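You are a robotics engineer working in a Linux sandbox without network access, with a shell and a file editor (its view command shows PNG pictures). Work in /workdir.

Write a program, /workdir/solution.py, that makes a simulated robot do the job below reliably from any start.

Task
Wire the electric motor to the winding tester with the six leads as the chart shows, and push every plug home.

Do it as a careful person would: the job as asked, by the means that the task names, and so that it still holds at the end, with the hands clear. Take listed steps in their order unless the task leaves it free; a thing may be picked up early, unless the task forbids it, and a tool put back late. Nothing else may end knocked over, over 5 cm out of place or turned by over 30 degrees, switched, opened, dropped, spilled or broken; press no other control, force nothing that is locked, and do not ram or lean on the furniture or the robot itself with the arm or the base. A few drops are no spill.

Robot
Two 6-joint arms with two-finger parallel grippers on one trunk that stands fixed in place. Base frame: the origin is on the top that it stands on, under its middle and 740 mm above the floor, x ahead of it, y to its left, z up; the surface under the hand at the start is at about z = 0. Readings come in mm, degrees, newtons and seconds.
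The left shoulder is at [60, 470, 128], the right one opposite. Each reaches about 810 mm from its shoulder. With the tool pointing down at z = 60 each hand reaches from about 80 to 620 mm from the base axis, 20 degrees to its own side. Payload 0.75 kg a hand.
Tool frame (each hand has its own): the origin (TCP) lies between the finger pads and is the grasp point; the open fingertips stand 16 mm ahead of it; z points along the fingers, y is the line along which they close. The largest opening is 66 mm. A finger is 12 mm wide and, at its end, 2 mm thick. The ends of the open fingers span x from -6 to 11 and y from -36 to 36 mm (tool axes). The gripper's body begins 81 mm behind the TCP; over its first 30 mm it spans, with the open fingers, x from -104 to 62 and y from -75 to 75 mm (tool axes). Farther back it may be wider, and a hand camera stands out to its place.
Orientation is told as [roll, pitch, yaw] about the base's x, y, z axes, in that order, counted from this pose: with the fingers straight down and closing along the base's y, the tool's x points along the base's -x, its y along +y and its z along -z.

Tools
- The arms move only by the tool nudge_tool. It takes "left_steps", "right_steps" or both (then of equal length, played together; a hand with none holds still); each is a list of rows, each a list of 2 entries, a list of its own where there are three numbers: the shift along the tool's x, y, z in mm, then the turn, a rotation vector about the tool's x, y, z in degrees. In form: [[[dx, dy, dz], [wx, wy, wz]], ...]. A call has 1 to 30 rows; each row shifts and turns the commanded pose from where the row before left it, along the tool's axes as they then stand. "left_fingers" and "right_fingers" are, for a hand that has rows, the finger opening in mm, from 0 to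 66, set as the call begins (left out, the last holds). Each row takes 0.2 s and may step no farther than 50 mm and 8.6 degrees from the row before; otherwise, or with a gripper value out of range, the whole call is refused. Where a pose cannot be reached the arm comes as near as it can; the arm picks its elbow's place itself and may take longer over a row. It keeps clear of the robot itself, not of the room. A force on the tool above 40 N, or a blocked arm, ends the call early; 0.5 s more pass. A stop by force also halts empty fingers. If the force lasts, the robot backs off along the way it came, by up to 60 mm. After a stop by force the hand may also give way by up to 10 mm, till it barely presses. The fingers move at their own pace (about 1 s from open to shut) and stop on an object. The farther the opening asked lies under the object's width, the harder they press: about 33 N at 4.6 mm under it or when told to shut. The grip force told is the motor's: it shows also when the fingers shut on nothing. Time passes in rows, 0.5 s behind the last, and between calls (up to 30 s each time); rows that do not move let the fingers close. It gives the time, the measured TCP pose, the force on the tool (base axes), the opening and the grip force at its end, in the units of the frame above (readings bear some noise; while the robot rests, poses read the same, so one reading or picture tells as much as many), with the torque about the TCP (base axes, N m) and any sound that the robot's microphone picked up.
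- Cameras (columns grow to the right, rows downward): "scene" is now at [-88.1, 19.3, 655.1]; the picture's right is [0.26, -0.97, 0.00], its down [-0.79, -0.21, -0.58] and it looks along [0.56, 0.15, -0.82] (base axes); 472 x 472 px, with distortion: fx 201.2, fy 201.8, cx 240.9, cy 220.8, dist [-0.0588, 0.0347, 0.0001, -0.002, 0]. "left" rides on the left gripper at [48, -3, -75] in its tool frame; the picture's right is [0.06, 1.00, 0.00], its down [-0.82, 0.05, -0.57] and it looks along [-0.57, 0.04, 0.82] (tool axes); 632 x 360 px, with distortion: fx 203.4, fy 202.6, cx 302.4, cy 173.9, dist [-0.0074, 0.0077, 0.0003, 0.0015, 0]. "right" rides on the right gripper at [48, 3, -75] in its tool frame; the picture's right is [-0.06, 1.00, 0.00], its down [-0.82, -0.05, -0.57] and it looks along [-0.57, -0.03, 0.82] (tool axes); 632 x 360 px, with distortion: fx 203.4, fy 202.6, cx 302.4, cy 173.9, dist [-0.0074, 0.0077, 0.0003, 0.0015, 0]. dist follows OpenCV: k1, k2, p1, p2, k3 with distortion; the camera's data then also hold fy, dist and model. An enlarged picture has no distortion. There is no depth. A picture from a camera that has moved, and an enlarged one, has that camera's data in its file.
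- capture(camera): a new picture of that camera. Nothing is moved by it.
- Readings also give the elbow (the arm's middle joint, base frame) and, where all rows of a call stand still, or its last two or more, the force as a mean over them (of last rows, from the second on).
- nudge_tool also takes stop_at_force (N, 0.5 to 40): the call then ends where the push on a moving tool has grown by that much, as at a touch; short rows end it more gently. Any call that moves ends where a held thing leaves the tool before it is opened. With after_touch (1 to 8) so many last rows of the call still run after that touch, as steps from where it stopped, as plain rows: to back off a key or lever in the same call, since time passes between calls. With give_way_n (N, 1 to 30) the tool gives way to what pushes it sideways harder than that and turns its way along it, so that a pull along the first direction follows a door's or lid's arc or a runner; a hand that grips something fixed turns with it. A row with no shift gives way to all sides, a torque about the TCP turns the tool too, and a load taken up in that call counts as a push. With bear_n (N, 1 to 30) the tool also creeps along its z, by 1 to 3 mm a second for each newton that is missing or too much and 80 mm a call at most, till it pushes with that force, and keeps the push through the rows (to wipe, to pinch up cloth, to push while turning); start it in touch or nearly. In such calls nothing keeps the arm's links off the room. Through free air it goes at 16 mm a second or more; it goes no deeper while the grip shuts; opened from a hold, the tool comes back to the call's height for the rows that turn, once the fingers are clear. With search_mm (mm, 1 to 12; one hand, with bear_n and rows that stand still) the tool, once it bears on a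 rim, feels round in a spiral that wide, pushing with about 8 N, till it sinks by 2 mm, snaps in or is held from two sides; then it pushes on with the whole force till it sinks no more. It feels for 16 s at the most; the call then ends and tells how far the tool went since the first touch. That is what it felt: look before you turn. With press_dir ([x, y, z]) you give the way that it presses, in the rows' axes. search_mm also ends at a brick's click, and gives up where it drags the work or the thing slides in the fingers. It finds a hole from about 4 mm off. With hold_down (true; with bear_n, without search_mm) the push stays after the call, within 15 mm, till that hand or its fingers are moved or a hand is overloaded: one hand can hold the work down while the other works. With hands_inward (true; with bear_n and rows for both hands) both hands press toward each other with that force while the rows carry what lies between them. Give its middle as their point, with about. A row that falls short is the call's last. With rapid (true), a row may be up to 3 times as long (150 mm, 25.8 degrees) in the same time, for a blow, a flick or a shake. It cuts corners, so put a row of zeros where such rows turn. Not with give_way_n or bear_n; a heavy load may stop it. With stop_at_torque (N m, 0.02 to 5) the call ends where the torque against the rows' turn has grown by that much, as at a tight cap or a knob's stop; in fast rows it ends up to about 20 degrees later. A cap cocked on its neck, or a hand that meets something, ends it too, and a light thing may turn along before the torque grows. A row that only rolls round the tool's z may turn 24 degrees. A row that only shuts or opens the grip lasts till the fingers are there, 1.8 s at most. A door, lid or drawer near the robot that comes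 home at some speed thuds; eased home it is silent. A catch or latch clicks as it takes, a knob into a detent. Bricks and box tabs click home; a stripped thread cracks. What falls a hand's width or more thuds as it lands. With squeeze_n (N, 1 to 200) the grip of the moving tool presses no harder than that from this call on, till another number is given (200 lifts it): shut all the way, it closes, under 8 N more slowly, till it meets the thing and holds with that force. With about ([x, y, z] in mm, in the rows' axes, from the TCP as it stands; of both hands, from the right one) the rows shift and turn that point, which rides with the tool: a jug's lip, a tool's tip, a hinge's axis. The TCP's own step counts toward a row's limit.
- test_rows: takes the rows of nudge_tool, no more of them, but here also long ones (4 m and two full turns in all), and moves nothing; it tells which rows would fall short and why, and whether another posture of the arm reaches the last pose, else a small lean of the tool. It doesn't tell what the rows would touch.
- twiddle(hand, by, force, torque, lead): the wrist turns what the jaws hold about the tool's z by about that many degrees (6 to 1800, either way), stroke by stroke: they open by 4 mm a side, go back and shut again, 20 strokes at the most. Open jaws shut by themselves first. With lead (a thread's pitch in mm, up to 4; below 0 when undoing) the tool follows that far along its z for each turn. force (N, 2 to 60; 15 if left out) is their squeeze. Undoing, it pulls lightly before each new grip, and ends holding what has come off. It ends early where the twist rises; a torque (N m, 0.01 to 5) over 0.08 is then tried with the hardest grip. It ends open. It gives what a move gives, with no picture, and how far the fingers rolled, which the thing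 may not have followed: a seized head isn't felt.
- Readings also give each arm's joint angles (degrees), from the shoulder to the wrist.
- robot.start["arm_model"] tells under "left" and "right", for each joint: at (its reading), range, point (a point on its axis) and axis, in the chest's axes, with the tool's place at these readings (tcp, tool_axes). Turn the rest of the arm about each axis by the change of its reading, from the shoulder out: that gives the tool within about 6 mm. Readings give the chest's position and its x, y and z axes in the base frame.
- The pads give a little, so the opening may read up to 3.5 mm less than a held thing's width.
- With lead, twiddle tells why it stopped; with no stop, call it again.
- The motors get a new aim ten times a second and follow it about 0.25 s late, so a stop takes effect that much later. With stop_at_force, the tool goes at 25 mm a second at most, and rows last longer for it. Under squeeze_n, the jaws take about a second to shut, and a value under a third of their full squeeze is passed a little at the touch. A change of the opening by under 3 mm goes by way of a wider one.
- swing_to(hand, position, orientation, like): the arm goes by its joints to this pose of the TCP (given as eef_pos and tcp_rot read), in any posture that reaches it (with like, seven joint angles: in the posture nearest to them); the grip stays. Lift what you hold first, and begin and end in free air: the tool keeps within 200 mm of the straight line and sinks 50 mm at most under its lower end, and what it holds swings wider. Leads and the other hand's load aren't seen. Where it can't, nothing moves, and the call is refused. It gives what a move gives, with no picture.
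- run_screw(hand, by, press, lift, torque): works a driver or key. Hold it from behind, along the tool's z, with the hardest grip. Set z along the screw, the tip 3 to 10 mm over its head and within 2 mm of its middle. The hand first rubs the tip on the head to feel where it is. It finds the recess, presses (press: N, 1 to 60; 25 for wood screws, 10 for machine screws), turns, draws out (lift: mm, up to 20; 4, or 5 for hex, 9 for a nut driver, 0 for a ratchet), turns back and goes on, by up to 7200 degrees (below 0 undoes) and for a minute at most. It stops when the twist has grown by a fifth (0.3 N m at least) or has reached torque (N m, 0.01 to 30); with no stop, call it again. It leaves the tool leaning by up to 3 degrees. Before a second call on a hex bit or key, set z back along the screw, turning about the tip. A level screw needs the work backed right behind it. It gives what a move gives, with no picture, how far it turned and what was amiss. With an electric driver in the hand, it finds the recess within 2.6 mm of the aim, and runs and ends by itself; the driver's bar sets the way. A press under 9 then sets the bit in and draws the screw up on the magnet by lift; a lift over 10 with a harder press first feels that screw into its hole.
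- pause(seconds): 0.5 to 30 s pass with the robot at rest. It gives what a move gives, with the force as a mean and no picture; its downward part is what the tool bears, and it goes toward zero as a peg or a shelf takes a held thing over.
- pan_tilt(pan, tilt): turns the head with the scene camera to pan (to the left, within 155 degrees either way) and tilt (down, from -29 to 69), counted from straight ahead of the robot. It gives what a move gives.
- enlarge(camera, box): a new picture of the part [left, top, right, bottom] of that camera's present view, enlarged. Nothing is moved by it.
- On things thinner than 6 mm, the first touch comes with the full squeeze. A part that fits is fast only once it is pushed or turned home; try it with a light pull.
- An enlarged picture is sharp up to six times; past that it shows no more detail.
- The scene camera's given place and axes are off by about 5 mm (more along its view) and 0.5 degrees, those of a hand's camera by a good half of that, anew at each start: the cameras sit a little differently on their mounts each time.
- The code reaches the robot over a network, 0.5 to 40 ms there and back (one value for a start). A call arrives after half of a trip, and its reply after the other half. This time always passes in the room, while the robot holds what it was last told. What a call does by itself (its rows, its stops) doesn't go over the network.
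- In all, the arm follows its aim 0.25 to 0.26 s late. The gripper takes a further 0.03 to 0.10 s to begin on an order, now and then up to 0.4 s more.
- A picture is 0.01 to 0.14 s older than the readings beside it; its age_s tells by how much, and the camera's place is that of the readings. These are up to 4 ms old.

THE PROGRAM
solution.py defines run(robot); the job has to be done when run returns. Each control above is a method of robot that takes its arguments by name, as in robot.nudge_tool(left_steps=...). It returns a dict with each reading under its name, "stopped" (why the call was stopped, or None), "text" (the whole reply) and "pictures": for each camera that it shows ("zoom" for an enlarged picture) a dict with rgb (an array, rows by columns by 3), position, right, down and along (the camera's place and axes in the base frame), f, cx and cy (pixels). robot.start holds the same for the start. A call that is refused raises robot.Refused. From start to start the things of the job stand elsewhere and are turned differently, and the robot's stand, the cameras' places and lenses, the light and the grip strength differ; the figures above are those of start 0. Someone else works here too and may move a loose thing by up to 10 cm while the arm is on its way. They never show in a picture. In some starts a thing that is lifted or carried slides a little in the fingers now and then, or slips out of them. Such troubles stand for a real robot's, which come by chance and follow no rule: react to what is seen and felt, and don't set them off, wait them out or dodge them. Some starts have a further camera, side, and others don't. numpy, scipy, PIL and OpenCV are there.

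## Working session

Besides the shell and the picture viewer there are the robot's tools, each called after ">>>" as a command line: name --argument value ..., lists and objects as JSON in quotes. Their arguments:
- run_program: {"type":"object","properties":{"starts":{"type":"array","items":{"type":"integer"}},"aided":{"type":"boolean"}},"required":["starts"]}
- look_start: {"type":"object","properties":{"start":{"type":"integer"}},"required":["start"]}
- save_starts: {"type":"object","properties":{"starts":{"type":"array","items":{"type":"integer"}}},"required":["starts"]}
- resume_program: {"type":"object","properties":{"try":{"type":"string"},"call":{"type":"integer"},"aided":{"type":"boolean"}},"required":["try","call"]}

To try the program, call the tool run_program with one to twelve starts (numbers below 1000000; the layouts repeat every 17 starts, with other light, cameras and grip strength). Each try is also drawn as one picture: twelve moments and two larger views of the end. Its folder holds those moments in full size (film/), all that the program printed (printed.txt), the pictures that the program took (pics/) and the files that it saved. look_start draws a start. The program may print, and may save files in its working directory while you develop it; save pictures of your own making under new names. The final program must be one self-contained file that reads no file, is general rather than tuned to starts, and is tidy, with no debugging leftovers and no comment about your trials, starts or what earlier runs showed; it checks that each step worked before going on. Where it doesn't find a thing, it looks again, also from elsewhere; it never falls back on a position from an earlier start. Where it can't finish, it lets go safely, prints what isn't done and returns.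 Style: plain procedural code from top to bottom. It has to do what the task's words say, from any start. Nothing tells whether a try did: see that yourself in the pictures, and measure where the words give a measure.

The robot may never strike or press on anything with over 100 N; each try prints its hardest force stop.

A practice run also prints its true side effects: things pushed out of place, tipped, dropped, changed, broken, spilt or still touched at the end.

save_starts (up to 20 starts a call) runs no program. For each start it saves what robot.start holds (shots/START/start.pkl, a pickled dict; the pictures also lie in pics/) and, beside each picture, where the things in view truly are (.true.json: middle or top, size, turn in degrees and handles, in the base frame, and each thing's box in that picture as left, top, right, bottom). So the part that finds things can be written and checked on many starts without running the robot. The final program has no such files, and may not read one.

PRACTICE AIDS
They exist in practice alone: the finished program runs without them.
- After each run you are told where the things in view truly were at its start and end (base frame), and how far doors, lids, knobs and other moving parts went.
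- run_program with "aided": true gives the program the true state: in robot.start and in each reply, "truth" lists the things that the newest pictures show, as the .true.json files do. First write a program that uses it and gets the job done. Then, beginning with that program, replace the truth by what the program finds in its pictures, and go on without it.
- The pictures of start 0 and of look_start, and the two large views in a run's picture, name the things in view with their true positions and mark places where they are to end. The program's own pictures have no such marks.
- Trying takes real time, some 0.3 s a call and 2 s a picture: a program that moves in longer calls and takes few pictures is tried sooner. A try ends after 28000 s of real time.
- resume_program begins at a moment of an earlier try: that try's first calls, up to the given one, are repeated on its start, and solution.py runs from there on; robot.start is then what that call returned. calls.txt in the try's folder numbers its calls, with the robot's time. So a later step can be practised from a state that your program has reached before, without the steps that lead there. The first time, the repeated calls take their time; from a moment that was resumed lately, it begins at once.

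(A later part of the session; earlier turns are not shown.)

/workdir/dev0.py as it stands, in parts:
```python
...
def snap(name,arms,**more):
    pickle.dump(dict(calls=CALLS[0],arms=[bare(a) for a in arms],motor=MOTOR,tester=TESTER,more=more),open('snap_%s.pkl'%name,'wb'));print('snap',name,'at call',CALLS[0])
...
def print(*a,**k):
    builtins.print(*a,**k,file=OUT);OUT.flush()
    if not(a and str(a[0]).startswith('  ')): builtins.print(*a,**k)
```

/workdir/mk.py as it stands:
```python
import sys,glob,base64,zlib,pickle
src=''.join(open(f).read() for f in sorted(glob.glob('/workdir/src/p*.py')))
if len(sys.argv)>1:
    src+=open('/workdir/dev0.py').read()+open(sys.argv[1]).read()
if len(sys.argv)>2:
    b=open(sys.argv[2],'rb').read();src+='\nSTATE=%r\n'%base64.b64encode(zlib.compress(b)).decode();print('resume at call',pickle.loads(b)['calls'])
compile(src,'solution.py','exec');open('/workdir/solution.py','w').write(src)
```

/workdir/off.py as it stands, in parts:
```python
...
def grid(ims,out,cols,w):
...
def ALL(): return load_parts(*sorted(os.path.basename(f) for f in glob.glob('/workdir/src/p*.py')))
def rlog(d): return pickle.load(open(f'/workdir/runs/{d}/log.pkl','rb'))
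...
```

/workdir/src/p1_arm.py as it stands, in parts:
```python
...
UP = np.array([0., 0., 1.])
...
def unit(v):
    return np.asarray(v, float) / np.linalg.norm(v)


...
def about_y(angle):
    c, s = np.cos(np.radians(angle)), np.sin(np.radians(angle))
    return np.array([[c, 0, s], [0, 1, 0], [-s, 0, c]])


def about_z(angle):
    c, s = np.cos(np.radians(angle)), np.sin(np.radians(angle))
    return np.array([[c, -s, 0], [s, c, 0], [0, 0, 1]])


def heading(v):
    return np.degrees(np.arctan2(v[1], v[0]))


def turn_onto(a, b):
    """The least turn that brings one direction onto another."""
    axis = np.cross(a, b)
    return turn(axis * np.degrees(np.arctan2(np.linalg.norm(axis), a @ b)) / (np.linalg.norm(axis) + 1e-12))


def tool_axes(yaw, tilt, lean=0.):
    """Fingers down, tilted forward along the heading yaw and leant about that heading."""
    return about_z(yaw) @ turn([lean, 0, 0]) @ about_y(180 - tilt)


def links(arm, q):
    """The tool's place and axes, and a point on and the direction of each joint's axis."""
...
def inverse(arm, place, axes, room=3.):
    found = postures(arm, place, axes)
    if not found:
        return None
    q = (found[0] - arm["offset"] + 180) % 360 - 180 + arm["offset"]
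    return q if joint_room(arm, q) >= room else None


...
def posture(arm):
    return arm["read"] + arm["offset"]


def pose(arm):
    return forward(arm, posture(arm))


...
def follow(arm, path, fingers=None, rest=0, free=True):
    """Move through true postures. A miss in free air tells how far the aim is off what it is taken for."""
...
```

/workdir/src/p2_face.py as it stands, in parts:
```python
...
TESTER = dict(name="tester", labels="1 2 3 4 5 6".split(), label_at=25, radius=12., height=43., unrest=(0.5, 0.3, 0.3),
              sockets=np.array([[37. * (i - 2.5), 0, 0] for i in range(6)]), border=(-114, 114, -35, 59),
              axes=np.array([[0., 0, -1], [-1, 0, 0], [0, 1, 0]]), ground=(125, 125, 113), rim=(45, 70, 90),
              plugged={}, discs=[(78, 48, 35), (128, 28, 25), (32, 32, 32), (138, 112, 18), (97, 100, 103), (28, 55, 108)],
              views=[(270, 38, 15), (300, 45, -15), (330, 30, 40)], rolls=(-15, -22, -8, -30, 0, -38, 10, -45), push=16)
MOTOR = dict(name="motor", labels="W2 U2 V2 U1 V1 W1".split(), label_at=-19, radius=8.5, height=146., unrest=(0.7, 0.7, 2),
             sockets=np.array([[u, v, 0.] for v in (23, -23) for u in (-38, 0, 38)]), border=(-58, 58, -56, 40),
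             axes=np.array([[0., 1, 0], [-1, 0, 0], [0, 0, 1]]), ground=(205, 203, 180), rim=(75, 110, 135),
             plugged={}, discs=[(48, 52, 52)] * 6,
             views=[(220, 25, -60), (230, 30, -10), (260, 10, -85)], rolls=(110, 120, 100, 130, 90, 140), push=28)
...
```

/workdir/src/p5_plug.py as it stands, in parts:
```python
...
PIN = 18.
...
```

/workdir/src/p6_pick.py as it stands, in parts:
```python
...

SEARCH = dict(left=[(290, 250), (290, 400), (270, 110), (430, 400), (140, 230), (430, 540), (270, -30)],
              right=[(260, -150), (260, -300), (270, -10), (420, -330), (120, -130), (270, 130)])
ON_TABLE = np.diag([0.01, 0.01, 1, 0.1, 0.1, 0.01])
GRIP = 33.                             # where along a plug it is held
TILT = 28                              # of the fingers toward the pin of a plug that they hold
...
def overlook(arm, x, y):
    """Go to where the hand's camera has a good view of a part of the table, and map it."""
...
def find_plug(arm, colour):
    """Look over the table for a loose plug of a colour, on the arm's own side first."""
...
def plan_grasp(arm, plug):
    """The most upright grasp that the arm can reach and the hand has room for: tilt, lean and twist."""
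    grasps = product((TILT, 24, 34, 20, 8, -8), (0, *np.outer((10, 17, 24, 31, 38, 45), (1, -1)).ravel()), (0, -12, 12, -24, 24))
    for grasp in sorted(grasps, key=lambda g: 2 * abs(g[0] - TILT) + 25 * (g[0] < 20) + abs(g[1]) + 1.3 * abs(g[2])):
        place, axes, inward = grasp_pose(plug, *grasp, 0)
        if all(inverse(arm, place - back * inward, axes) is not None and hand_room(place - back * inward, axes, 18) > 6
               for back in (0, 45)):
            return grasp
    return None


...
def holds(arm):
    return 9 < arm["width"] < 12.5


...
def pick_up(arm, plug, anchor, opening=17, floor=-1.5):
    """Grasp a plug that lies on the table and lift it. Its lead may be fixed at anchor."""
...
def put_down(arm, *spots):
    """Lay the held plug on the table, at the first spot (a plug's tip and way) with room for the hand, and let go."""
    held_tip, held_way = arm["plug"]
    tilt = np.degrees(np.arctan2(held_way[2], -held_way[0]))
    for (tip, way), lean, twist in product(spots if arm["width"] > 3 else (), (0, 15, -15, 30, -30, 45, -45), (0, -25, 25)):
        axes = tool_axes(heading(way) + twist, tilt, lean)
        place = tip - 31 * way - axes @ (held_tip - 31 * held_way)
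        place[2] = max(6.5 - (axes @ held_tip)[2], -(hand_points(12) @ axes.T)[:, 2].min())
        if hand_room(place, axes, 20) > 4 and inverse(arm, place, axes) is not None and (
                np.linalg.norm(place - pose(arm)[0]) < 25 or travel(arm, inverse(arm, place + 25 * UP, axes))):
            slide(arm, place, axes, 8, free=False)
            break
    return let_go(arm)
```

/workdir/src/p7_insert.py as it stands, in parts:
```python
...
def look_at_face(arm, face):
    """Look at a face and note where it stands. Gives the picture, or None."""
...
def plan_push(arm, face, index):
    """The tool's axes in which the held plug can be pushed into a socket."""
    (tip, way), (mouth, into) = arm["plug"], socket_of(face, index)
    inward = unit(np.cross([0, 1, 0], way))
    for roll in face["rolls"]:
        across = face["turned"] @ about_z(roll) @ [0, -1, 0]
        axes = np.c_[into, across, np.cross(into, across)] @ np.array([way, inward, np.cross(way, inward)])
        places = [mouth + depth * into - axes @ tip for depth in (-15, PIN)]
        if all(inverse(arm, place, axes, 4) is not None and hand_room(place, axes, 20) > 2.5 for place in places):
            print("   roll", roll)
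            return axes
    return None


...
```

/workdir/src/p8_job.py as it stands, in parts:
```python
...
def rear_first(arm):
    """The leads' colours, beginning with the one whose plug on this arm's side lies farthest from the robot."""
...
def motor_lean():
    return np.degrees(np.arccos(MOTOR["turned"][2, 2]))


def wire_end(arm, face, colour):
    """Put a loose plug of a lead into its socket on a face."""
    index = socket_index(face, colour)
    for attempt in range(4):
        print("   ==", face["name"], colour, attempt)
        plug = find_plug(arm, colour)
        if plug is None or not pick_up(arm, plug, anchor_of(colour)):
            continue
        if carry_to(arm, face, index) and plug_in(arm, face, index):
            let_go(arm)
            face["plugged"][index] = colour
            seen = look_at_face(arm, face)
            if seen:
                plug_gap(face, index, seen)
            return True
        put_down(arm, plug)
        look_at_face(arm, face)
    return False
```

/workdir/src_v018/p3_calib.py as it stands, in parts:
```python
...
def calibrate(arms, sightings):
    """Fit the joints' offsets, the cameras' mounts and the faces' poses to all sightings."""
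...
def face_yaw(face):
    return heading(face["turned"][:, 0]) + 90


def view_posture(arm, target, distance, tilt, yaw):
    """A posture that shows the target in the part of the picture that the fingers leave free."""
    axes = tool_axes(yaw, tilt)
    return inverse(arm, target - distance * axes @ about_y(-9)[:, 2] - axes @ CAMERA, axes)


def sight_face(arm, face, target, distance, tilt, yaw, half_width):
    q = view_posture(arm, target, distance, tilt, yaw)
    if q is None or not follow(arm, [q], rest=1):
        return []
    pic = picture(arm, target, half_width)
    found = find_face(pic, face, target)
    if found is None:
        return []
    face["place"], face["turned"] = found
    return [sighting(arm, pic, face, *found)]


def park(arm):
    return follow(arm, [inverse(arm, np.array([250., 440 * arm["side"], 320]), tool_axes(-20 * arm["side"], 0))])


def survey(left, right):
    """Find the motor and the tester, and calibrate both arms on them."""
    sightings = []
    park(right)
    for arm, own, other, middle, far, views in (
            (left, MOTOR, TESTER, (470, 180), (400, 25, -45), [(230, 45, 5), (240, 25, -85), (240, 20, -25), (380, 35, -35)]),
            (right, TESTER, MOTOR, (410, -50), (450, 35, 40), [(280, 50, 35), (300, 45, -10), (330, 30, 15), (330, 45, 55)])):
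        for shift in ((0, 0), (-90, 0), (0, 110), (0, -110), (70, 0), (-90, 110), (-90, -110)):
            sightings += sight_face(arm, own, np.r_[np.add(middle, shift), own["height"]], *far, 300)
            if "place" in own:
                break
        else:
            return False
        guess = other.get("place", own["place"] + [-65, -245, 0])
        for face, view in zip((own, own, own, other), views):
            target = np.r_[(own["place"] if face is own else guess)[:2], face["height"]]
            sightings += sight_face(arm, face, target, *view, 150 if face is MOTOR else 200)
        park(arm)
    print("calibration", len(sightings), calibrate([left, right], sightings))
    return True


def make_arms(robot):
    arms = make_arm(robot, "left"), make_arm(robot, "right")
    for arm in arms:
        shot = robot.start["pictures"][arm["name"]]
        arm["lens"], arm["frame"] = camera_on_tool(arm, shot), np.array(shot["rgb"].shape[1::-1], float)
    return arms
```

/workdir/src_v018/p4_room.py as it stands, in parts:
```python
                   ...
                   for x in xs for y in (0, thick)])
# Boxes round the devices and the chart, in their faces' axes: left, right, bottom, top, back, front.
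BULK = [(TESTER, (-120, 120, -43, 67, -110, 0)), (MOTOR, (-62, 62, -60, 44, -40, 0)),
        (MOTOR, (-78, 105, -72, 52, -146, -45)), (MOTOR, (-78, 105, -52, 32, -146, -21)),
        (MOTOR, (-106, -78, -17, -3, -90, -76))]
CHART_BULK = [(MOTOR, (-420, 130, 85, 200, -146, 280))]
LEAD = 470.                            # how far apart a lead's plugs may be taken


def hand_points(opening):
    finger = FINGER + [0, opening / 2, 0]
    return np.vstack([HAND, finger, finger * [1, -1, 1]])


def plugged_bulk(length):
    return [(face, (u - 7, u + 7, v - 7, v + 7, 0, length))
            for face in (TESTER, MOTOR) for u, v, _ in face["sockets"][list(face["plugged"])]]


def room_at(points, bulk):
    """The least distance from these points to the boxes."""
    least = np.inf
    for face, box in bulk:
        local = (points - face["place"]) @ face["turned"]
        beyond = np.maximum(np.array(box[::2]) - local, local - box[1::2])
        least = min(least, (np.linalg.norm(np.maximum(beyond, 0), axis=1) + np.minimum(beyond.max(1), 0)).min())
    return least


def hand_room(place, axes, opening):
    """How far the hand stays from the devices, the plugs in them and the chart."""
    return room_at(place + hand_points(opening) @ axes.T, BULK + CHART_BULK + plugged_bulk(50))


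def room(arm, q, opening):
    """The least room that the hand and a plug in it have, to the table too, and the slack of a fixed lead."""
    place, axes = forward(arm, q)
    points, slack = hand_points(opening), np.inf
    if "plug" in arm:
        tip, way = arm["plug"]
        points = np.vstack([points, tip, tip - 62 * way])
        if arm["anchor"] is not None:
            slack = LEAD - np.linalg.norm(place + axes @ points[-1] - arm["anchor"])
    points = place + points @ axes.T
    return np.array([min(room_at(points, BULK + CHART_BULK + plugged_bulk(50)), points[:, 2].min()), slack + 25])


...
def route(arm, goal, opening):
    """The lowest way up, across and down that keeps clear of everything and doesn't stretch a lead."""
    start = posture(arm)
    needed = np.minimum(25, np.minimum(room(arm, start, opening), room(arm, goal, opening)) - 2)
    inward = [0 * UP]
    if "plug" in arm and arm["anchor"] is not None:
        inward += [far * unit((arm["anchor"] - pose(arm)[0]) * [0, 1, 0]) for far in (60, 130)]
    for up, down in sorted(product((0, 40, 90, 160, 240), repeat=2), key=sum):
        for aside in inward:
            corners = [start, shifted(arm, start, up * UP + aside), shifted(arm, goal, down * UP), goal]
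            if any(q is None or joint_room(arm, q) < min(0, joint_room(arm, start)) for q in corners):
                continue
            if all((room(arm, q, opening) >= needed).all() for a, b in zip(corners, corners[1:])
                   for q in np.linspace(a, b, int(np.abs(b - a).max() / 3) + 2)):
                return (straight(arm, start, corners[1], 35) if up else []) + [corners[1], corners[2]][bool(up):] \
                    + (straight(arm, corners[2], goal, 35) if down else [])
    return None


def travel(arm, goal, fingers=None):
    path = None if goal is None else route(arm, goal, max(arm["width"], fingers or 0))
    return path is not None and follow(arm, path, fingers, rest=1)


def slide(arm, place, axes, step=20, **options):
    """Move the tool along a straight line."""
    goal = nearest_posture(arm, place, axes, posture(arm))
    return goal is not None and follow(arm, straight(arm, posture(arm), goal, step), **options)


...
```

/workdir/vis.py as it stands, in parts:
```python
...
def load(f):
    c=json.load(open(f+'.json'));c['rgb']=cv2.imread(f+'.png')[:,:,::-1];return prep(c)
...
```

```bash
cd /workdir && python - <<'EOF'
def sub(f,a,b,n=1):
    s=open(f).read(); assert s.count(a)>=1,(f,a); open(f,'w').write(s.replace(a,b) if n==0 else s.replace(a,b,n))
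f='src/p4_room.py'
sub(f,'# Boxes round the devices and the chart, in their','# Boxes round the devices, in their')
sub(f,'''CHART_BULK = [(MOTOR, (-420, 130, 85, 200, -146, 280))]
''','''ROOM = dict(place=np.zeros(3), turned=np.eye(3))
SURROUNDINGS = [(ROOM, (-500, 1000, 578, 1000, 0, 1000))]      # the nearest that the side wall can be
''')
sub(f,'''def hand_points(opening):''','''def note_surroundings():
    """Put boxes round the side wall, the chart and the poster, which belong to the motor's workplace."""
    x, y, _ = MOTOR["place"]
    SURROUNDINGS[:] = [(ROOM, box) for box in ((-500, 1000, max(578, y + 390), 1000, 0, 1000),
                                               (x + 80, 1000, y - 500, y + 70, 0, 450),
                                               (x - 40, 1000, -1000, y - 660, 0, 450))]


def hand_points(opening):''')
sub(f,'''    for face, box in bulk:
        local''','''    for face, box in bulk:
        if "place" not in face:
            continue
        local''')
sub(f,'''    """How far the hand stays from the devices, the plugs in them and the chart."""
    return room_at(place + hand_points(opening) @ axes.T, BULK + CHART_BULK + plugged_bulk(50))
''','''    """How far the hand stays from the devices, the plugs in them and the surroundings."""
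    return room_at(place + hand_points(opening) @ axes.T, BULK + SURROUNDINGS + plugged_bulk(50))


def arm_room(arm, q):
    """How far the arm's links stay from the devices and the surroundings."""
    elbow, wrist = links(arm, q)[2][2:4]
    bend = arm["shoulder"] + 300 * (about_z(q[0]) @ about_y(q[1]))[:, 2]
    return min(room_at(bend[None], SURROUNDINGS) - 58, room_at(np.linspace(elbow, wrist, 6), BULK + SURROUNDINGS) - 42)


def reachable(arm, place, axes, opening, margin):
    """Whether the arm can take a pose and leave a margin round the hand."""
    q = inverse(arm, place, axes, 4)
    return q is not None and arm_room(arm, q) > 0 and hand_room(place, axes, opening) > margin
''')
sub(f,'''    """The least room that the hand and a plug in it have, to the table too, and the slack of a fixed lead."""''',
'''    """The room that the hand and a plug in it have, to the table too; that of the arm; and the slack of a fixed lead."""''')
sub(f,'''    return np.array([min(room_at(points, BULK + CHART_BULK + plugged_bulk(50)), points[:, 2].min()), slack + 25])''',
'''    return np.array([min(room_at(points, BULK + SURROUNDINGS + plugged_bulk(50)), points[:, 2].min()), arm_room(arm, q), slack])''')
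sub(f,'''    needed = np.minimum(25, np.minimum(room(arm, start, opening), room(arm, goal, opening)) - 2)
''','''    if (room(arm, goal, opening) < (0, 0, -25)).any():
        return None
    needed = np.minimum((25, 0, 0), np.minimum(room(arm, start, opening), room(arm, goal, opening)) - 2)
''')
f='src/p6_pick.py'
sub(f,'''        if all(inverse(arm, place - back * inward, axes) is not None and hand_room(place - back * inward, axes, 18) > 6
               for back in (0, 45)):''','''        if all(reachable(arm, place - back * inward, axes, 18, 6) for back in (0, 45)):''')
sub(f,'''        if hand_room(place, axes, 20) > 4 and inverse(arm, place, axes) is not None and (
                np.linalg.norm(place - pose(arm)[0]) < 25 or travel(arm, inverse(arm, place + 25 * UP, axes))):''',
'''        if reachable(arm, place, axes, 20, 4) and (np.linalg.norm(place - pose(arm)[0]) < 25
                                                   or travel(arm, inverse(arm, place + 25 * UP, axes))):''')
f='src/p7_insert.py'
sub(f,'''        places = [mouth + depth * into - axes @ tip for depth in (-15, PIN)]
        if all(inverse(arm, place, axes, 4) is not None and hand_room(place, axes, 20) > 2.5 for place in places):''',
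'''        if all(reachable(arm, mouth + depth * into - axes @ tip, axes, 20, 2.5) for depth in (-22, PIN)):''')
f='src/p3_calib.py'
sub(f,'''    q = view_posture(arm, target, distance, tilt, yaw)
    if q is None or not follow(arm, [q], rest=1):''','''    if not travel(arm, view_posture(arm, target, distance, tilt, yaw)):''')
sub(f,'''    return follow(arm, [inverse(arm, np.array([250., 440 * arm["side"], 320]), tool_axes(-20 * arm["side"], 0))])''',
'''    return travel(arm, inverse(arm, np.array([270., 420 * arm["side"], 320]), tool_axes(-20 * arm["side"], 0)))''')
sub(f,'''    print("calibration", len(sightings), calibrate([left, right], sightings))
''','''    miss = calibrate([left, right], sightings)
    print("   calibration", len(sightings), miss)
    note_surroundings()
''')
EOF
cat > t27.py <<'EOF'
from off import *
G=ALL();globals().update(G);G['print']=lambda *a,**k:0
np.set_printoptions(precision=0,suppress=True,linewidth=220)
C=pickle.load(open('cal.pkl','rb'))
class R: pass
for s in range(16):
    r=R();r.start=pickle.load(open(f'shots/{s}/start.pkl','rb'));L,Rr=make_arms(r)
    for f,n in((MOTOR,'motor'),(TESTER,'tester')): f['place'],f['turned']=C[s][n][:2];f['plugged']={}
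    G['SURROUNDINGS'][:]=[(ROOM, (-500, 1000, 578, 1000, 0, 1000))]
    def rm(a,q): return 'xx' if q is None else '%d/%d'%tuple(room(a,q,66)[:2])
    o=[s,'start',rm(L,posture(L)),'survey']+[rm(L,view_posture(L,np.r_[t[:2],h],*v)) for t,h,v in (((470,180),146,(400,25,-45)),(MOTOR['place'],146,(230,45,5)),(MOTOR['place'],146,(240,25,-85)),(MOTOR['place'],146,(240,20,-25)),(TESTER['place'],43,(380,35,-35)))]
    note_surroundings()
    o+=['park',rm(L,inverse(L,np.array([270.,420,320]),tool_axes(-20,0))),rm(Rr,inverse(Rr,np.array([270.,-420,320]),tool_axes(20,0)))]
    o+=['look']+[rm(a,view_posture(a,f['place'],d,t,face_yaw(f)+y)) for a,f in((L,MOTOR),(Rr,TESTER)) for d,t,y in f['views']]
    print(*o)
    if s in(0,5,15):
        for a in(L,Rr):
            for x,y in SEARCH[a['name']]: print('    ',a['name'],x,y,*[rm(a,view_posture(a,np.array([x,y,6.]),d,-8,yaw)) for d,yaw in product((440, 380, 320), a["side"] * np.array([80, 50, 0, -80]))])
    w=about_y(TILT)@[-1,0,0];o=[]
    for a,f,order in((Rr,TESTER,range(6)),(L,MOTOR,(2,5,1,4,0,3))):
        a['plug']=np.array([6.5,0,10.])+GRIP*w,w
        for i in order:
            A=plan_push(a,f,i);o.append('xx' if A is None else '%d'%heading(A[:,2]));f['plugged'][i]='x'
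    print('       push',*o)
EOF
python t27.py
```

```text
0 start 140/34 survey 183/38 99/16 129/64 134/63 203/6 park 159/99 93/175 look 40/106 92/118 xx 118/293 xx 150/290
     left 290 250 220/106 190/123 xx xx 188/94 184/111 145/136 187/141 149/90 143/107 144/130 147/134
     left 290 400 95/123 120/122 xx 220/101 94/122 120/120 151/115 196/92 93/123 119/120 150/114 158/88
     left 270 110 240/174 209/205 xx xx 214/149 206/172 165/225 xx 168/139 163/161 164/206 167/240
     left 430 400 95/130 xx xx xx 94/129 92/132 42/93 80/122 93/129 92/125 42/81 80/113
     left 140 230 265/22 290/44 298/82 xx 264/4 289/27 284/65 289/89 229/-4 229/20 229/59 229/83
     left 430 540 xx xx xx 93/126 -45/17 -19/29 41/74 94/127 -46/16 -20/29 41/74 95/127
     left 270 -30 xx xx xx xx xx xx xx xx 164/268 xx xx xx
     right 260 -150 192/250 169/237 xx xx 189/240 164/226 175/234 215/284 178/234 163/223 174/234 168/283
     right 260 -300 136/195 100/175 94/174 171/236 135/173 96/150 91/148 172/218 135/166 95/142 90/140 172/213
     right 270 -10 xx xx xx xx 211/278 xx xx xx 163/273 159/245 xx xx
     right 420 -330 6/80 xx xx xx 3/28 -50/17 -11/32 63/96 2/3 -53/-16 -11/21 64/88
     right 120 -130 328/347 285/334 313/327 xx 289/343 282/329 289/326 289/347 229/342 229/328 229/326 229/349
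     right 270 130 xx xx xx xx xx xx xx xx xx xx xx xx
       push 23 23 23 23 23 23 -73 -73 -73 -73 -73 -73
1 start 207/71 survey 183/38 103/72 133/95 138/101 185/104 park 81/21 126/180 look 45/82 93/77 xx 117/293 152/312 150/286
       push 20 20 20 20 20 20 -69 -69 -69 -69 -69 -69
2 start 195/14 survey 183/38 102/6 128/62 134/55 177/8 park 153/92 69/152 look 46/112 93/102 6/71 117/293 xx 150/265
       push 32 23 23 23 23 23 -68 -68 -68 -68 -68 -68
3 start 183/66 survey 183/38 103/94 132/110 137/121 185/125 park 81/21 150/196 look 46/95 93/97 xx 117/292 152/323 150/280
       push 24 24 24 24 24 24 -69 -69 -69 -69 -69 -69
4 start 181/68 survey 183/38 103/66 132/86 137/90 180/106 park 81/21 115/157 look 53/71 95/74 xx 117/293 152/316 150/269
       push 24 24 24 24 24 24 -65 -65 -65 -65 -65 -65
5 start 135/52 survey 183/38 98/74 130/96 135/103 202/83 park 81/21 129/185 look 32/88 89/70 xx 117/293 152/326 150/313
     left 290 250 167/27 192/45 xx xx 166/16 190/32 143/57 192/63 160/11 151/28 142/52 153/56
     left 290 400 17/45 42/44 xx 154/22 16/44 41/42 103/37 155/13 15/44 40/42 103/35 156/10
     left 270 110 238/96 207/127 xx xx 196/70 192/94 163/147 xx 159/61 153/83 162/127 160/161
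     left 430 400 17/52 xx xx xx 16/51 41/54 102/65 115/67 15/50 40/53 103/62 115/63
     left 140 230 187/-56 212/-34 273/3 xx 186/-74 211/-50 273/-13 289/11 185/-82 210/-57 229/-19 229/4
     left 430 540 xx xx xx 14/47 -123/-61 -98/-48 -37/-4 15/48 -124/-62 -99/-49 -37/-4 16/49
     left 270 -30 xx xx xx xx xx xx xx xx 162/189 xx xx xx
     right 260 -150 248/300 217/275 xx xx 211/285 209/258 173/238 212/285 163/281 160/253 170/232 165/281
     right 260 -300 171/228 130/215 177/230 242/288 169/208 125/194 173/211 226/280 169/201 124/187 172/205 182/278
     right 270 -10 xx xx xx xx 209/275 xx xx xx 161/271 158/243 xx xx
     right 420 -330 16/114 xx xx xx 9/83 26/88 13/84 87/129 8/71 25/76 12/72 87/121
     right 120 -130 348/364 345/358 316/347 xx 289/365 289/359 289/353 289/353 229/365 229/358 229/356 229/353
     right 270 130 xx xx xx xx xx xx xx xx xx xx xx xx
       push 22 22 22 22 22 22 -58 -78 -78 -78 -78 -78
6 start 138/60 survey 183/38 102/46 132/72 137/70 189/69 park 81/21 91/130 look 44/58 93/45 6/69 118/293 152/314 150/274
       push 25 25 25 25 25 25 -70 -70 -70 -70 -70 -70
7 start 168/67 survey 183/38 103/83 133/99 137/108 184/119 park 81/21 135/179 look 48/85 94/87 xx 117/293 152/304 150/291
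       push 17 17 17 17 17 17 -67 -67 -67 -67 -67 -67
8 start 214/48 survey 183/38 99/80 130/101 135/109 186/118 park 81/21 136/189 look 35/91 90/76 xx 117/293 152/326 150/270
       push 28 28 28 28 28 28 -57 -77 -77 -77 -77 -77
9 start 201/52 survey 183/38 100/50 130/81 134/82 180/63 park 82/22 99/161 look 48/70 93/60 xx 117/293 152/321 150/275
       push 26 26 26 26 26 26 -69 -69 -69 -69 -69 -69
10 start 223/41 survey 183/38 98/71 130/95 134/101 183/101 park 81/21 127/185 look 39/84 91/73 xx 117/293 152/326 150/265
       push 29 29 29 29 29 29 -74 -74 -74 -74 -74 -74
11 start 179/88 survey 183/38 102/65 132/87 136/91 183/107 park 81/21 114/162 look 45/74 93/68 xx 118/293 152/323 151/267
       push 26 26 26 26 26 26 -69 -69 -69 -69 -69 -69
12 start 141/56 survey 183/38 102/81 131/99 136/107 176/113 park 81/21 134/182 look 49/85 94/87 xx 117/293 150/302 150/275
       push 21 21 21 21 21 21 -67 -67 -67 -67 -67 -67
13 start 123/52 survey 183/38 100/43 130/79 134/81 191/46 park 111/51 106/181 look 45/101 93/88 xx 117/293 xx 150/310
       push 16 16 16 16 16 16 -70 -70 -70 -70 -70 -70
14 start 210/37 survey 183/38 102/71 133/93 137/100 179/109 park 81/21 124/177 look 41/82 92/72 xx 117/293 152/326 150/258
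       push 28 28 28 28 28 28 -72 -72 -72 -72 -72 -72
15 start 166/45 survey 183/38 100/13 129/58 133/45 173/56 park 96/36 56/104 look 50/55 94/38 7/73 118/268 150/292 150/248
     left 290 250 140/42 122/59 xx xx 140/30 121/47 62/72 137/78 89/26 86/43 61/67 89/71
     left 290 400 32/59 57/58 xx 155/37 31/59 56/57 117/52 155/28 30/59 55/56 117/50 146/24
     left 270 110 157/111 127/141 xx xx 154/85 123/109 82/150 xx 104/76 103/98 81/141 113/176
     left 430 400 32/67 xx xx xx 31/65 56/68 53/80 34/71 30/65 55/67 53/77 34/58
     left 140 230 202/-41 227/-19 216/18 xx 201/-59 226/-35 212/1 238/26 200/-67 198/-43 190/-4 208/19
     left 430 540 xx xx xx 29/62 -108/-46 -83/-33 -22/10 30/63 -109/-47 -84/-34 -22/10 31/64
     left 270 -30 xx xx xx xx xx xx xx xx 144/190 xx xx xx
     right 260 -150 167/215 137/201 xx xx 167/206 133/179 92/159 167/206 144/200 133/172 91/151 145/200
     right 260 -300 86/153 51/144 97/153 167/203 84/124 45/114 92/138 167/197 84/115 44/104 91/131 167/194
     right 270 -10 xx xx xx xx 157/196 xx xx xx 143/190 123/162 xx xx
     right 420 -330 -4/52 xx xx xx -32/28 -9/32 4/29 7/56 -34/17 -10/25 4/5 7/40
     right 120 -130 286/278 269/271 236/263 xx 283/279 265/271 232/268 287/267 229/278 229/270 229/267 229/268
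     right 270 130 xx xx xx xx xx xx xx xx xx xx xx xx
       push 22 22 22 22 22 22 -67 -67 -67 -67 -67 -67
```

```bash
cd /workdir && python - <<'EOF'
def sub(f,a,b,n=1):
    s=open(f).read(); assert s.count(a)>=1,(f,a); open(f,'w').write(s.replace(a,b) if n==0 else s.replace(a,b,n))
sub('src/p6_pick.py','''SEARCH = dict(left=[(290, 250), (290, 400), (270, 110), (430, 400), (140, 230), (430, 540), (270, -30)],
              right=[(260, -150), (260, -300), (270, -10), (420, -330), (120, -130), (270, 130)])''',
'''SEARCH = dict(left=[(290, 250), (290, 400), (270, 110), (420, 340), (170, 220), (250, -10)],
              right=[(260, -150), (260, -300), (270, -10), (340, -230), (120, -130), (220, 50)])''')
sub('src/p8_job.py','''def wire_end(''','''def tug_lead(arm, slant, most):
    """Pull the rearmost lead up and toward the robot by its plug on this arm's side, till the motor lets go of it."""
    side = arm["side"]
    plug = find_plug(arm, rear_first(arm)[0])
    if plug is None or not pick_up(arm, plug, None):
        return
    foot, way = MOTOR["place"] + MOTOR["turned"] @ [-45 * side, -65, -146], unit(slant)
    reach, grip = np.linalg.norm(plug[0] - GRIP * plug[1] - foot), arm["plug"][0] - GRIP * arm["plug"][1]
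    peak = 0
    for beyond in range(-30, most, 15):
        place = foot + (reach + beyond) * way
        axes = [turn_onto(-UP, -unit(UP + part * way)) @ tool_axes(105 * side, 0) for part in (2, 1, 0.5, 0)]
        axes = next((one for one in axes if reachable(arm, place, one, 12, 5)), None)
        if axes is None or not (slide(arm, place, axes, rest=2, free=False) if beyond > -30 else travel(arm, inverse(arm, place, axes))):
            break
        pull = -arm["force"] @ way
        print("   pull", beyond, round(pull), arm["force"], arm["width"], pose(arm)[0], axes[:, 2])
        if pull > 10:
            along = unit(axes.T @ way * [1, 0, 1])
            arm["plug"] = grip + GRIP * along, along
        peak = max(peak, pull)
        if not holds(arm) or pull > 28 or pull < peak - 7 and peak > 10:
            break
    put_down(arm, *[(np.array([x, plug[0][1] - side * inward, 6]), side * np.array([0., 1, 0]))
                    for inward in (0, 50, 100) for x in (foot[0] - 40, foot[0] - 90)])


def wire_end(''')
EOF
cat > e16.py <<'EOF'
def experiment(robot):
    L,R=make_arms(robot)
    survey(L,R);snap('survey',(L,R));p0,y0=MOTOR['place'],face_yaw(MOTOR)
    print('lean %.2f'%motor_lean())
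    for a,sl,most in((L,(-.5,.35,.8),170),(R,(-.6,-.55,.55),80),(L,(-.5,.35,.8),170)):
        if motor_lean()<.6: break
        tug_lead(a,sl,most)
        if a is R: park(R)
        look_at_face(L,MOTOR);print(a['name'],'lean %.2f'%motor_lean(),MOTOR['place']-p0,round(face_yaw(MOTOR)-y0))
        overlook(L,290,250);park(L);overlook(R,260,-10);park(R)
EOF
python mk.py e16.py
```

```text
(no output)
```

>>> run_program --starts '[0,2,10,15]'

```text
start 0: the program ran to its end; ended at 232 s after 143 calls; force stops 0; side effects: none; picture: runs/021_start0/film.png
truly, at the start (base frame, mm): grey lead middle [173.0, 109.0, 2.0]; grey plug middle [213.0, 387.0, 6.0], turned 171.0 degrees; grey plug middle [134.0, -169.0, 6.0], turned 170.0 degrees; red lead middle [219.0, 118.0, 2.0]; red plug middle [248.0, 397.0, 6.0], turned 173.0 degrees; red plug middle [190.0, -162.0, 6.0], turned 173.0 degrees; brown lead middle [284.0, 126.0, 2.0]; brown plug middle [293.0, 407.0, 6.0], turned 177.0 degrees; brown plug middle [277.0, -155.0, 6.0], turned 177.0 degrees; blue lead middle [324.0, 240.0, 2.0]; blue plug middle [337.0, 521.0, 6.0], turned 177.0 degrees; blue plug middle [314.0, -41.0, 6.0], turned 177.0 degrees; black lead middle [393.0, 23.0, 2.0]; black plug middle [358.0, 302.0, 6.0], turned -174.0 degrees; black plug middle [428.0, -256.0, 6.0], turned -174.0 degrees; yellow lead middle [438.0, 172.0, 3.0]
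truly, at the end (base frame, mm): grey lead middle [173.0, 109.0, 2.0]; grey plug middle [213.0, 387.0, 6.0], turned 171.0 degrees; grey plug middle [134.0, -169.0, 6.0], turned 170.0 degrees; red lead middle [219.0, 118.0, 2.0]; red plug middle [248.0, 397.0, 6.0], turned 173.0 degrees; red plug middle [190.0, -162.0, 6.0], turned 173.0 degrees; brown lead middle [278.0, 126.0, 2.0]; brown plug middle [293.0, 406.0, 6.0], turned 173.0 degrees; brown plug middle [278.0, -155.0, 6.0], turned 176.0 degrees; blue lead middle [324.0, 240.0, 2.0]; blue plug middle [337.0, 521.0, 6.0], turned 176.0 degrees; blue plug middle [313.0, -41.0, 6.0], turned 176.0 degrees; black lead middle [322.0, 135.0, 7.0]; black plug middle [405.0, 152.0, 6.0], turned 118.0 degrees; black plug middle [387.0, -58.0, 10.0], turned -8.0 degrees; yellow lead middle [413.0, 244.0, 6.0]
snap survey at call 21
lean 2.08
left lean 1.95 [-13.78 -14.06  -0.61] 16
right lean 1.84 [-13.87 -14.31  -0.51] 17
left lean 1.91 [-14.14 -14.04  -0.51] 16

start 2: the program ran to its end; ended at 197 s after 119 calls; force stops 0; side effects: none; picture: runs/021_start2/film.png
truly, at the start (base frame, mm): grey lead middle [193.0, 131.0, 2.0]; grey plug middle [179.0, 412.0, 6.0], turned -178.0 degrees; grey plug middle [208.0, -149.0, 6.0], turned -178.0 degrees; red lead middle [239.0, 149.0, 2.0]; red plug middle [239.0, 430.0, 6.0], turned 179.0 degrees; red plug middle [240.0, -132.0, 6.0], turned 179.0 degrees; brown lead middle [284.0, 59.0, 2.0]; brown plug middle [286.0, 340.0, 6.0], turned 178.0 degrees; brown plug middle [283.0, -222.0, 6.0], turned 178.0 degrees; blue lead middle [317.0, 197.0, 2.0]; blue plug middle [322.0, 478.0, 6.0], turned 178.0 degrees; blue plug middle [314.0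, -84.0, 6.0], turned 178.0 degrees; black lead middle [331.0, 75.0, 2.0]; black plug middle [344.0, 356.0, 6.0], turned 176.0 degrees; black plug middle [318.0, -206.0, 6.0], turned 176.0 degrees; yellow lead middle [433.0, 171.0, 3.0]
truly, at the end (base frame, mm): grey lead middle [193.0, 131.0, 2.0]; grey plug middle [179.0, 412.0, 6.0], turned -178.0 degrees; grey plug middle [208.0, -149.0, 6.0], turned -178.0 degrees; red lead middle [239.0, 149.0, 2.0]; red plug middle [239.0, 430.0, 6.0], turned 179.0 degrees; red plug middle [241.0, -132.0, 6.0], turned 179.0 degrees; brown lead middle [284.0, 59.0, 2.0]; brown plug middle [286.0, 340.0, 6.0], turned 178.0 degrees; brown plug middle [283.0, -222.0, 6.0], turned 178.0 degrees; blue lead middle [313.0, 197.0, 2.0]; blue plug middle [322.0, 478.0, 6.0], turned 177.0 degrees; blue plug middle [314.0, -84.0, 6.0], turned 173.0 degrees; black lead middle [312.0, 32.0, 7.0]; black plug middle [367.0, 285.0, 10.0], turned -36.0 degrees; black plug middle [370.0, -218.0, 6.0], turned -116.0 degrees; yellow lead middle [418.0, 250.0, 6.0]
snap survey at call 17
lean 1.98
left lean 1.65 [-4.54 -1.81 -0.19] 5
right lean 1.61 [-4.58 -1.63 -0.38] 5
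left lean 1.61 [-4.58 -1.63 -0.38] 5

start 10: the program ran to its end; ended at 195 s after 117 calls; force stops 0; side effects: none; picture: runs/021_start10/film.png
truly, at the start (base frame, mm): grey lead middle [210.0, 33.0, 2.0]; grey plug middle [198.0, 314.0, 6.0], turned -178.0 degrees; grey plug middle [223.0, -248.0, 6.0], turned -178.0 degrees; red lead middle [176.0, -2.0, 3.0]; red plug middle [246.0, 268.0, 6.0], turned 170.0 degrees; red plug middle [149.0, -277.0, 6.0], turned -178.0 degrees; brown lead middle [270.0, 8.0, 2.0]; brown plug middle [285.0, 289.0, 6.0], turned 176.0 degrees; brown plug middle [257.0, -272.0, 6.0], turned 176.0 degrees; blue lead middle [311.0, 76.0, 2.0]; blue plug middle [319.0, 356.0, 6.0], turned 179.0 degrees; blue plug middle [291.0, -204.0, 6.0], turned 173.0 degrees; black lead middle [334.0, -34.0, 2.0]; black plug middle [336.0, 245.0, 6.0], turned -174.0 degrees; black plug middle [315.0, -313.0, 6.0], turned 176.0 degrees; yellow lead middle [464.0, 143.0, 2.0]
truly, at the end (base frame, mm): grey lead middle [210.0, 33.0, 2.0]; grey plug middle [198.0, 314.0, 6.0], turned -178.0 degrees; grey plug middle [223.0, -248.0, 6.0], turned -178.0 degrees; red lead middle [176.0, -2.0, 3.0]; red plug middle [246.0, 268.0, 6.0], turned 170.0 degrees; red plug middle [149.0, -277.0, 6.0], turned -178.0 degrees; brown lead middle [270.0, 8.0, 2.0]; brown plug middle [285.0, 289.0, 6.0], turned 176.0 degrees; brown plug middle [257.0, -272.0, 6.0], turned 176.0 degrees; blue lead middle [311.0, 76.0, 2.0]; blue plug middle [319.0, 356.0, 6.0], turned 179.0 degrees; blue plug middle [291.0, -204.0, 6.0], turned 173.0 degrees; black lead middle [334.0, -34.0, 2.0]; black plug middle [336.0, 245.0, 6.0], turned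 -175.0 degrees; black plug middle [315.0, -313.0, 6.0], turned 176.0 degrees; yellow lead middle [409.0, 142.0, 5.0]
snap survey at call 23
lean 1.86
left hand: stopped in row 3 (left hand): the held thing left the tool; the commanded pose is now the measured one
left lean 1.88 [-29.53  -8.04  -0.23] 27
right hand: stopped in row 20 (right hand): the held thing left the tool; the commanded pose is now the measured one
right lean 1.92 [-30.08  -8.4   -0.15] 26
left lean 1.94 [-39.51 -16.29  -0.14] 37

start 15: the program ran to its end; ended at 205 s after 118 calls; force stops 0; side effects: none; picture: runs/021_start15/film.png
truly, at the start (base frame, mm): grey lead middle [111.0, -11.0, 2.0]; grey plug middle [149.0, 268.0, 6.0], turned 171.0 degrees; grey plug middle [72.0, -289.0, 6.0], turned 171.0 degrees; red lead middle [199.0, 97.0, 2.0]; red plug middle [197.0, 378.0, 6.0], turned 179.0 degrees; red plug middle [201.0, -184.0, 6.0], turned 179.0 degrees; brown lead middle [238.0, 62.0, 2.0]; brown plug middle [239.0, 343.0, 6.0], turned 179.0 degrees; brown plug middle [239.0, -219.0, 6.0], turned 179.0 degrees; blue lead middle [267.0, 125.0, 2.0]; blue plug middle [267.0, 406.0, 6.0], turned 179.0 degrees; blue plug middle [269.0, -156.0, 6.0], turned 179.0 degrees; black lead middle [297.0, 28.0, 2.0]; black plug middle [297.0, 309.0, 6.0], turned 179.0 degrees; black plug middle [298.0, -253.0, 6.0], turned 179.0 degrees; yellow lead middle [366.0, 91.0, 2.0]
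truly, at the end (base frame, mm): grey lead middle [111.0, -11.0, 2.0]; grey plug middle [149.0, 268.0, 6.0], turned 171.0 degrees; grey plug middle [72.0, -289.0, 6.0], turned 171.0 degrees; red lead middle [199.0, 97.0, 2.0]; red plug middle [197.0, 378.0, 6.0], turned 179.0 degrees; red plug middle [201.0, -184.0, 6.0], turned 179.0 degrees; brown lead middle [238.0, 62.0, 2.0]; brown plug middle [239.0, 343.0, 6.0], turned 179.0 degrees; brown plug middle [239.0, -219.0, 6.0], turned 179.0 degrees; blue lead middle [267.0, 125.0, 2.0]; blue plug middle [267.0, 406.0, 6.0], turned 179.0 degrees; blue plug middle [269.0, -156.0, 6.0], turned 179.0 degrees; black lead middle [297.0, 28.0, 2.0]; black plug middle [297.0, 309.0, 6.0], turned 177.0 degrees; black plug middle [298.0, -253.0, 6.0], turned 179.0 degrees; yellow lead middle [355.0, 110.0, 5.0]
snap survey at call 23
lean 2.24
left lean 1.87 [-7.48 -6.34 -0.4 ] 8
right hand: stopped in row 1 (right hand): the held thing left the tool; the commanded pose is now the measured one
right lean 1.91 [-7.56 -6.63 -0.2 ] 8
left lean 1.83 [-7.37 -6.64 -0.39] 8
```

```bash
cd /workdir
for s in 0 2 10 15; do echo == $s; grep -E "pull|grasp|lean|left the|seen|calib" runs/021_start$s/out.txt | cut -c1-150 | awk '/pull/{printf "%s:%s ",$2,$3; next}{print ""; printf "%s",$0}'; echo; done; python - <<'EOF'
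from off import *
import numpy as np, cv2
ims=[]
for s in (0,2,10,15):
    P=[e for e in rlog('021_start%d'%s) if e['tag']=='pic']
    K=[i for i,e in enumerate(P) if e['name']=='look_at_face']
    K=[k for k in K if P[k+1]['name']=='overlook']
    for e in (P[K[0]+1],P[K[0]+2],P[K[-1]+1]):
        im=e['pic']['image'];im=np.clip(im*(220/np.percentile(im,97)),0,255).astype(np.uint8)
        cv2.putText(im,str(s),(3,22),0,.8,(255,0,255),2);ims.append(im)
grid(ims,'a',3,600)
EOF
```

```text
== 0

   calibration 9 0.26194000578511917
lean 2.08
   seen {'brown': (0.42, array([290., 406.])), 'red': (0.38, array([244., 398.])), 'black': (0.32, array([356., 302.])), 'yellow': (0.23, array([476.,
   grasp (20, 0, 0)-30:5 -15:8 0:11 15:15 30:16 45:16 60:17 75:15 90:17 105:17 120:15 135:7 
left lean 1.95 [-13.78 -14.06  -0.61] 16
   seen {'brown': (0.54, array([ 274., -154.])), 'red': (0.53, array([ 186., -160.])), 'black': (0.5, array([ 420., -254.])), 'yellow': (0.0, array([0
   grasp (28, 0, 0)-30:3 -15:3 0:3 15:3 30:3 45:2 60:3 75:1 
right lean 1.84 [-13.87 -14.31  -0.51] 17
   seen {'brown': (0.41, array([290., 406.])), 'red': (0.39, array([246., 398.])), 'black': (0.29, array([404., 162.])), 'yellow': (0.0, array([0., 0.
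   grasp (28, np.int64(-31), 0)-30:-2 -15:4 0:3 15:3 30:3 45:3 60:4 75:3 90:2 105:3 120:4 135:3 150:3 165:4 
left lean 1.91 [-14.14 -14.04  -0.51] 16
== 2

   calibration 7 0.3724025912099791
lean 1.98
   seen {'brown': (0.41, array([282., 324.])), 'red': (0.42, array([234., 412.])), 'black': (0.41, array([342., 336.])), 'yellow': (0.35, array([448.,
   grasp (24, 0, 0)-30:6 -15:6 0:8 15:15 30:14 45:14 60:15 75:13 90:14 105:16 120:14 135:14 150:13 165:14 
left lean 1.65 [-4.54 -1.81 -0.19] 5
   seen {'brown': (0.49, array([ 284., -220.])), 'red': (0.53, array([ 242., -130.])), 'black': (0.45, array([ 318., -204.])), 'yellow': (0.0, array([
   grasp (28, 0, 0)-30:2 -15:3 0:3 15:2 30:2 45:2 60:2 75:1 
right lean 1.61 [-4.58 -1.63 -0.38] 5
   seen {'brown': (0.41, array([282., 324.])), 'red': (0.44, array([234., 412.])), 'black': (0.44, array([328., 268.])), 'yellow': (0.0, array([0., 0.
   grasp (28, 0, 0)
left lean 1.61 [-4.58 -1.63 -0.38] 5
== 10

   calibration 10 0.23062873689826327
lean 1.86
   seen {'brown': (0.39, array([284., 288.])), 'red': (0.37, array([244., 266.])), 'black': (0.38, array([336., 244.])), 'yellow': (0.39, array([512.,
   grasp (28, 0, 0)-30:7 -15:6 0:10 15:9 30:15 45:13 60:18 
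left hand: stopped in row 3 (left hand): the held thing left the tool; the commanded pose is now the measured one
left lean 1.88 [-29.53  -8.04  -0.23] 27
   seen {'brown': (0.52, array([ 258., -270.])), 'red': (0.53, array([ 150., -272.])), 'black': (0.47, array([ 316., -310.])), 'yellow': (0.49, array(
   grasp (24, np.int64(17), 0)
right hand: stopped in row 20 (right hand): the held thing left the tool; the commanded pose is now the measured one
right lean 1.92 [-30.08  -8.4   -0.15] 26
   seen {'brown': (0.39, array([284., 288.])), 'red': (0.39, array([244., 266.])), 'black': (0.36, array([336., 244.])), 'yellow': (0.38, array([382.,
   grasp (28, 0, 0)-30:4 -15:7 0:3 15:8 30:17 45:19 
left lean 1.94 [-39.51 -16.29  -0.14] 37
== 15

   calibration 10 0.34393704057068775
lean 2.24
   seen {'brown': (0.5, array([238., 342.])), 'red': (0.47, array([198., 376.])), 'black': (0.43, array([298., 308.])), 'yellow': (0.36, array([390., 
   grasp (28, np.int64(-17), -12)-30:6 -15:5 0:8 15:11 30:12 45:10 60:12 75:14 
left lean 1.87 [-7.48 -6.34 -0.4 ] 8
   seen {'brown': (0.55, array([ 242., -214.])), 'red': (0.53, array([ 204., -180.])), 'black': (0.58, array([ 302., -248.])), 'yellow': (0.45, array(
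   grasp (28, np.int64(45), 0)
right hand: stopped in row 1 (right hand): the held thing left the tool; the commanded pose is now the measured one
right lean 1.91 [-7.56 -6.63 -0.2 ] 8
   seen {'brown': (0.5, array([240., 342.])), 'red': (0.47, array([196., 378.])), 'black': (0.4, array([298., 308.])), 'yellow': (0.37, array([328., 3
   grasp (28, 0, 0)-30:3 -15:0 0:4 15:1 30:7 45:12 
left lean 1.83 [-7.37 -6.64 -0.39] 8
```

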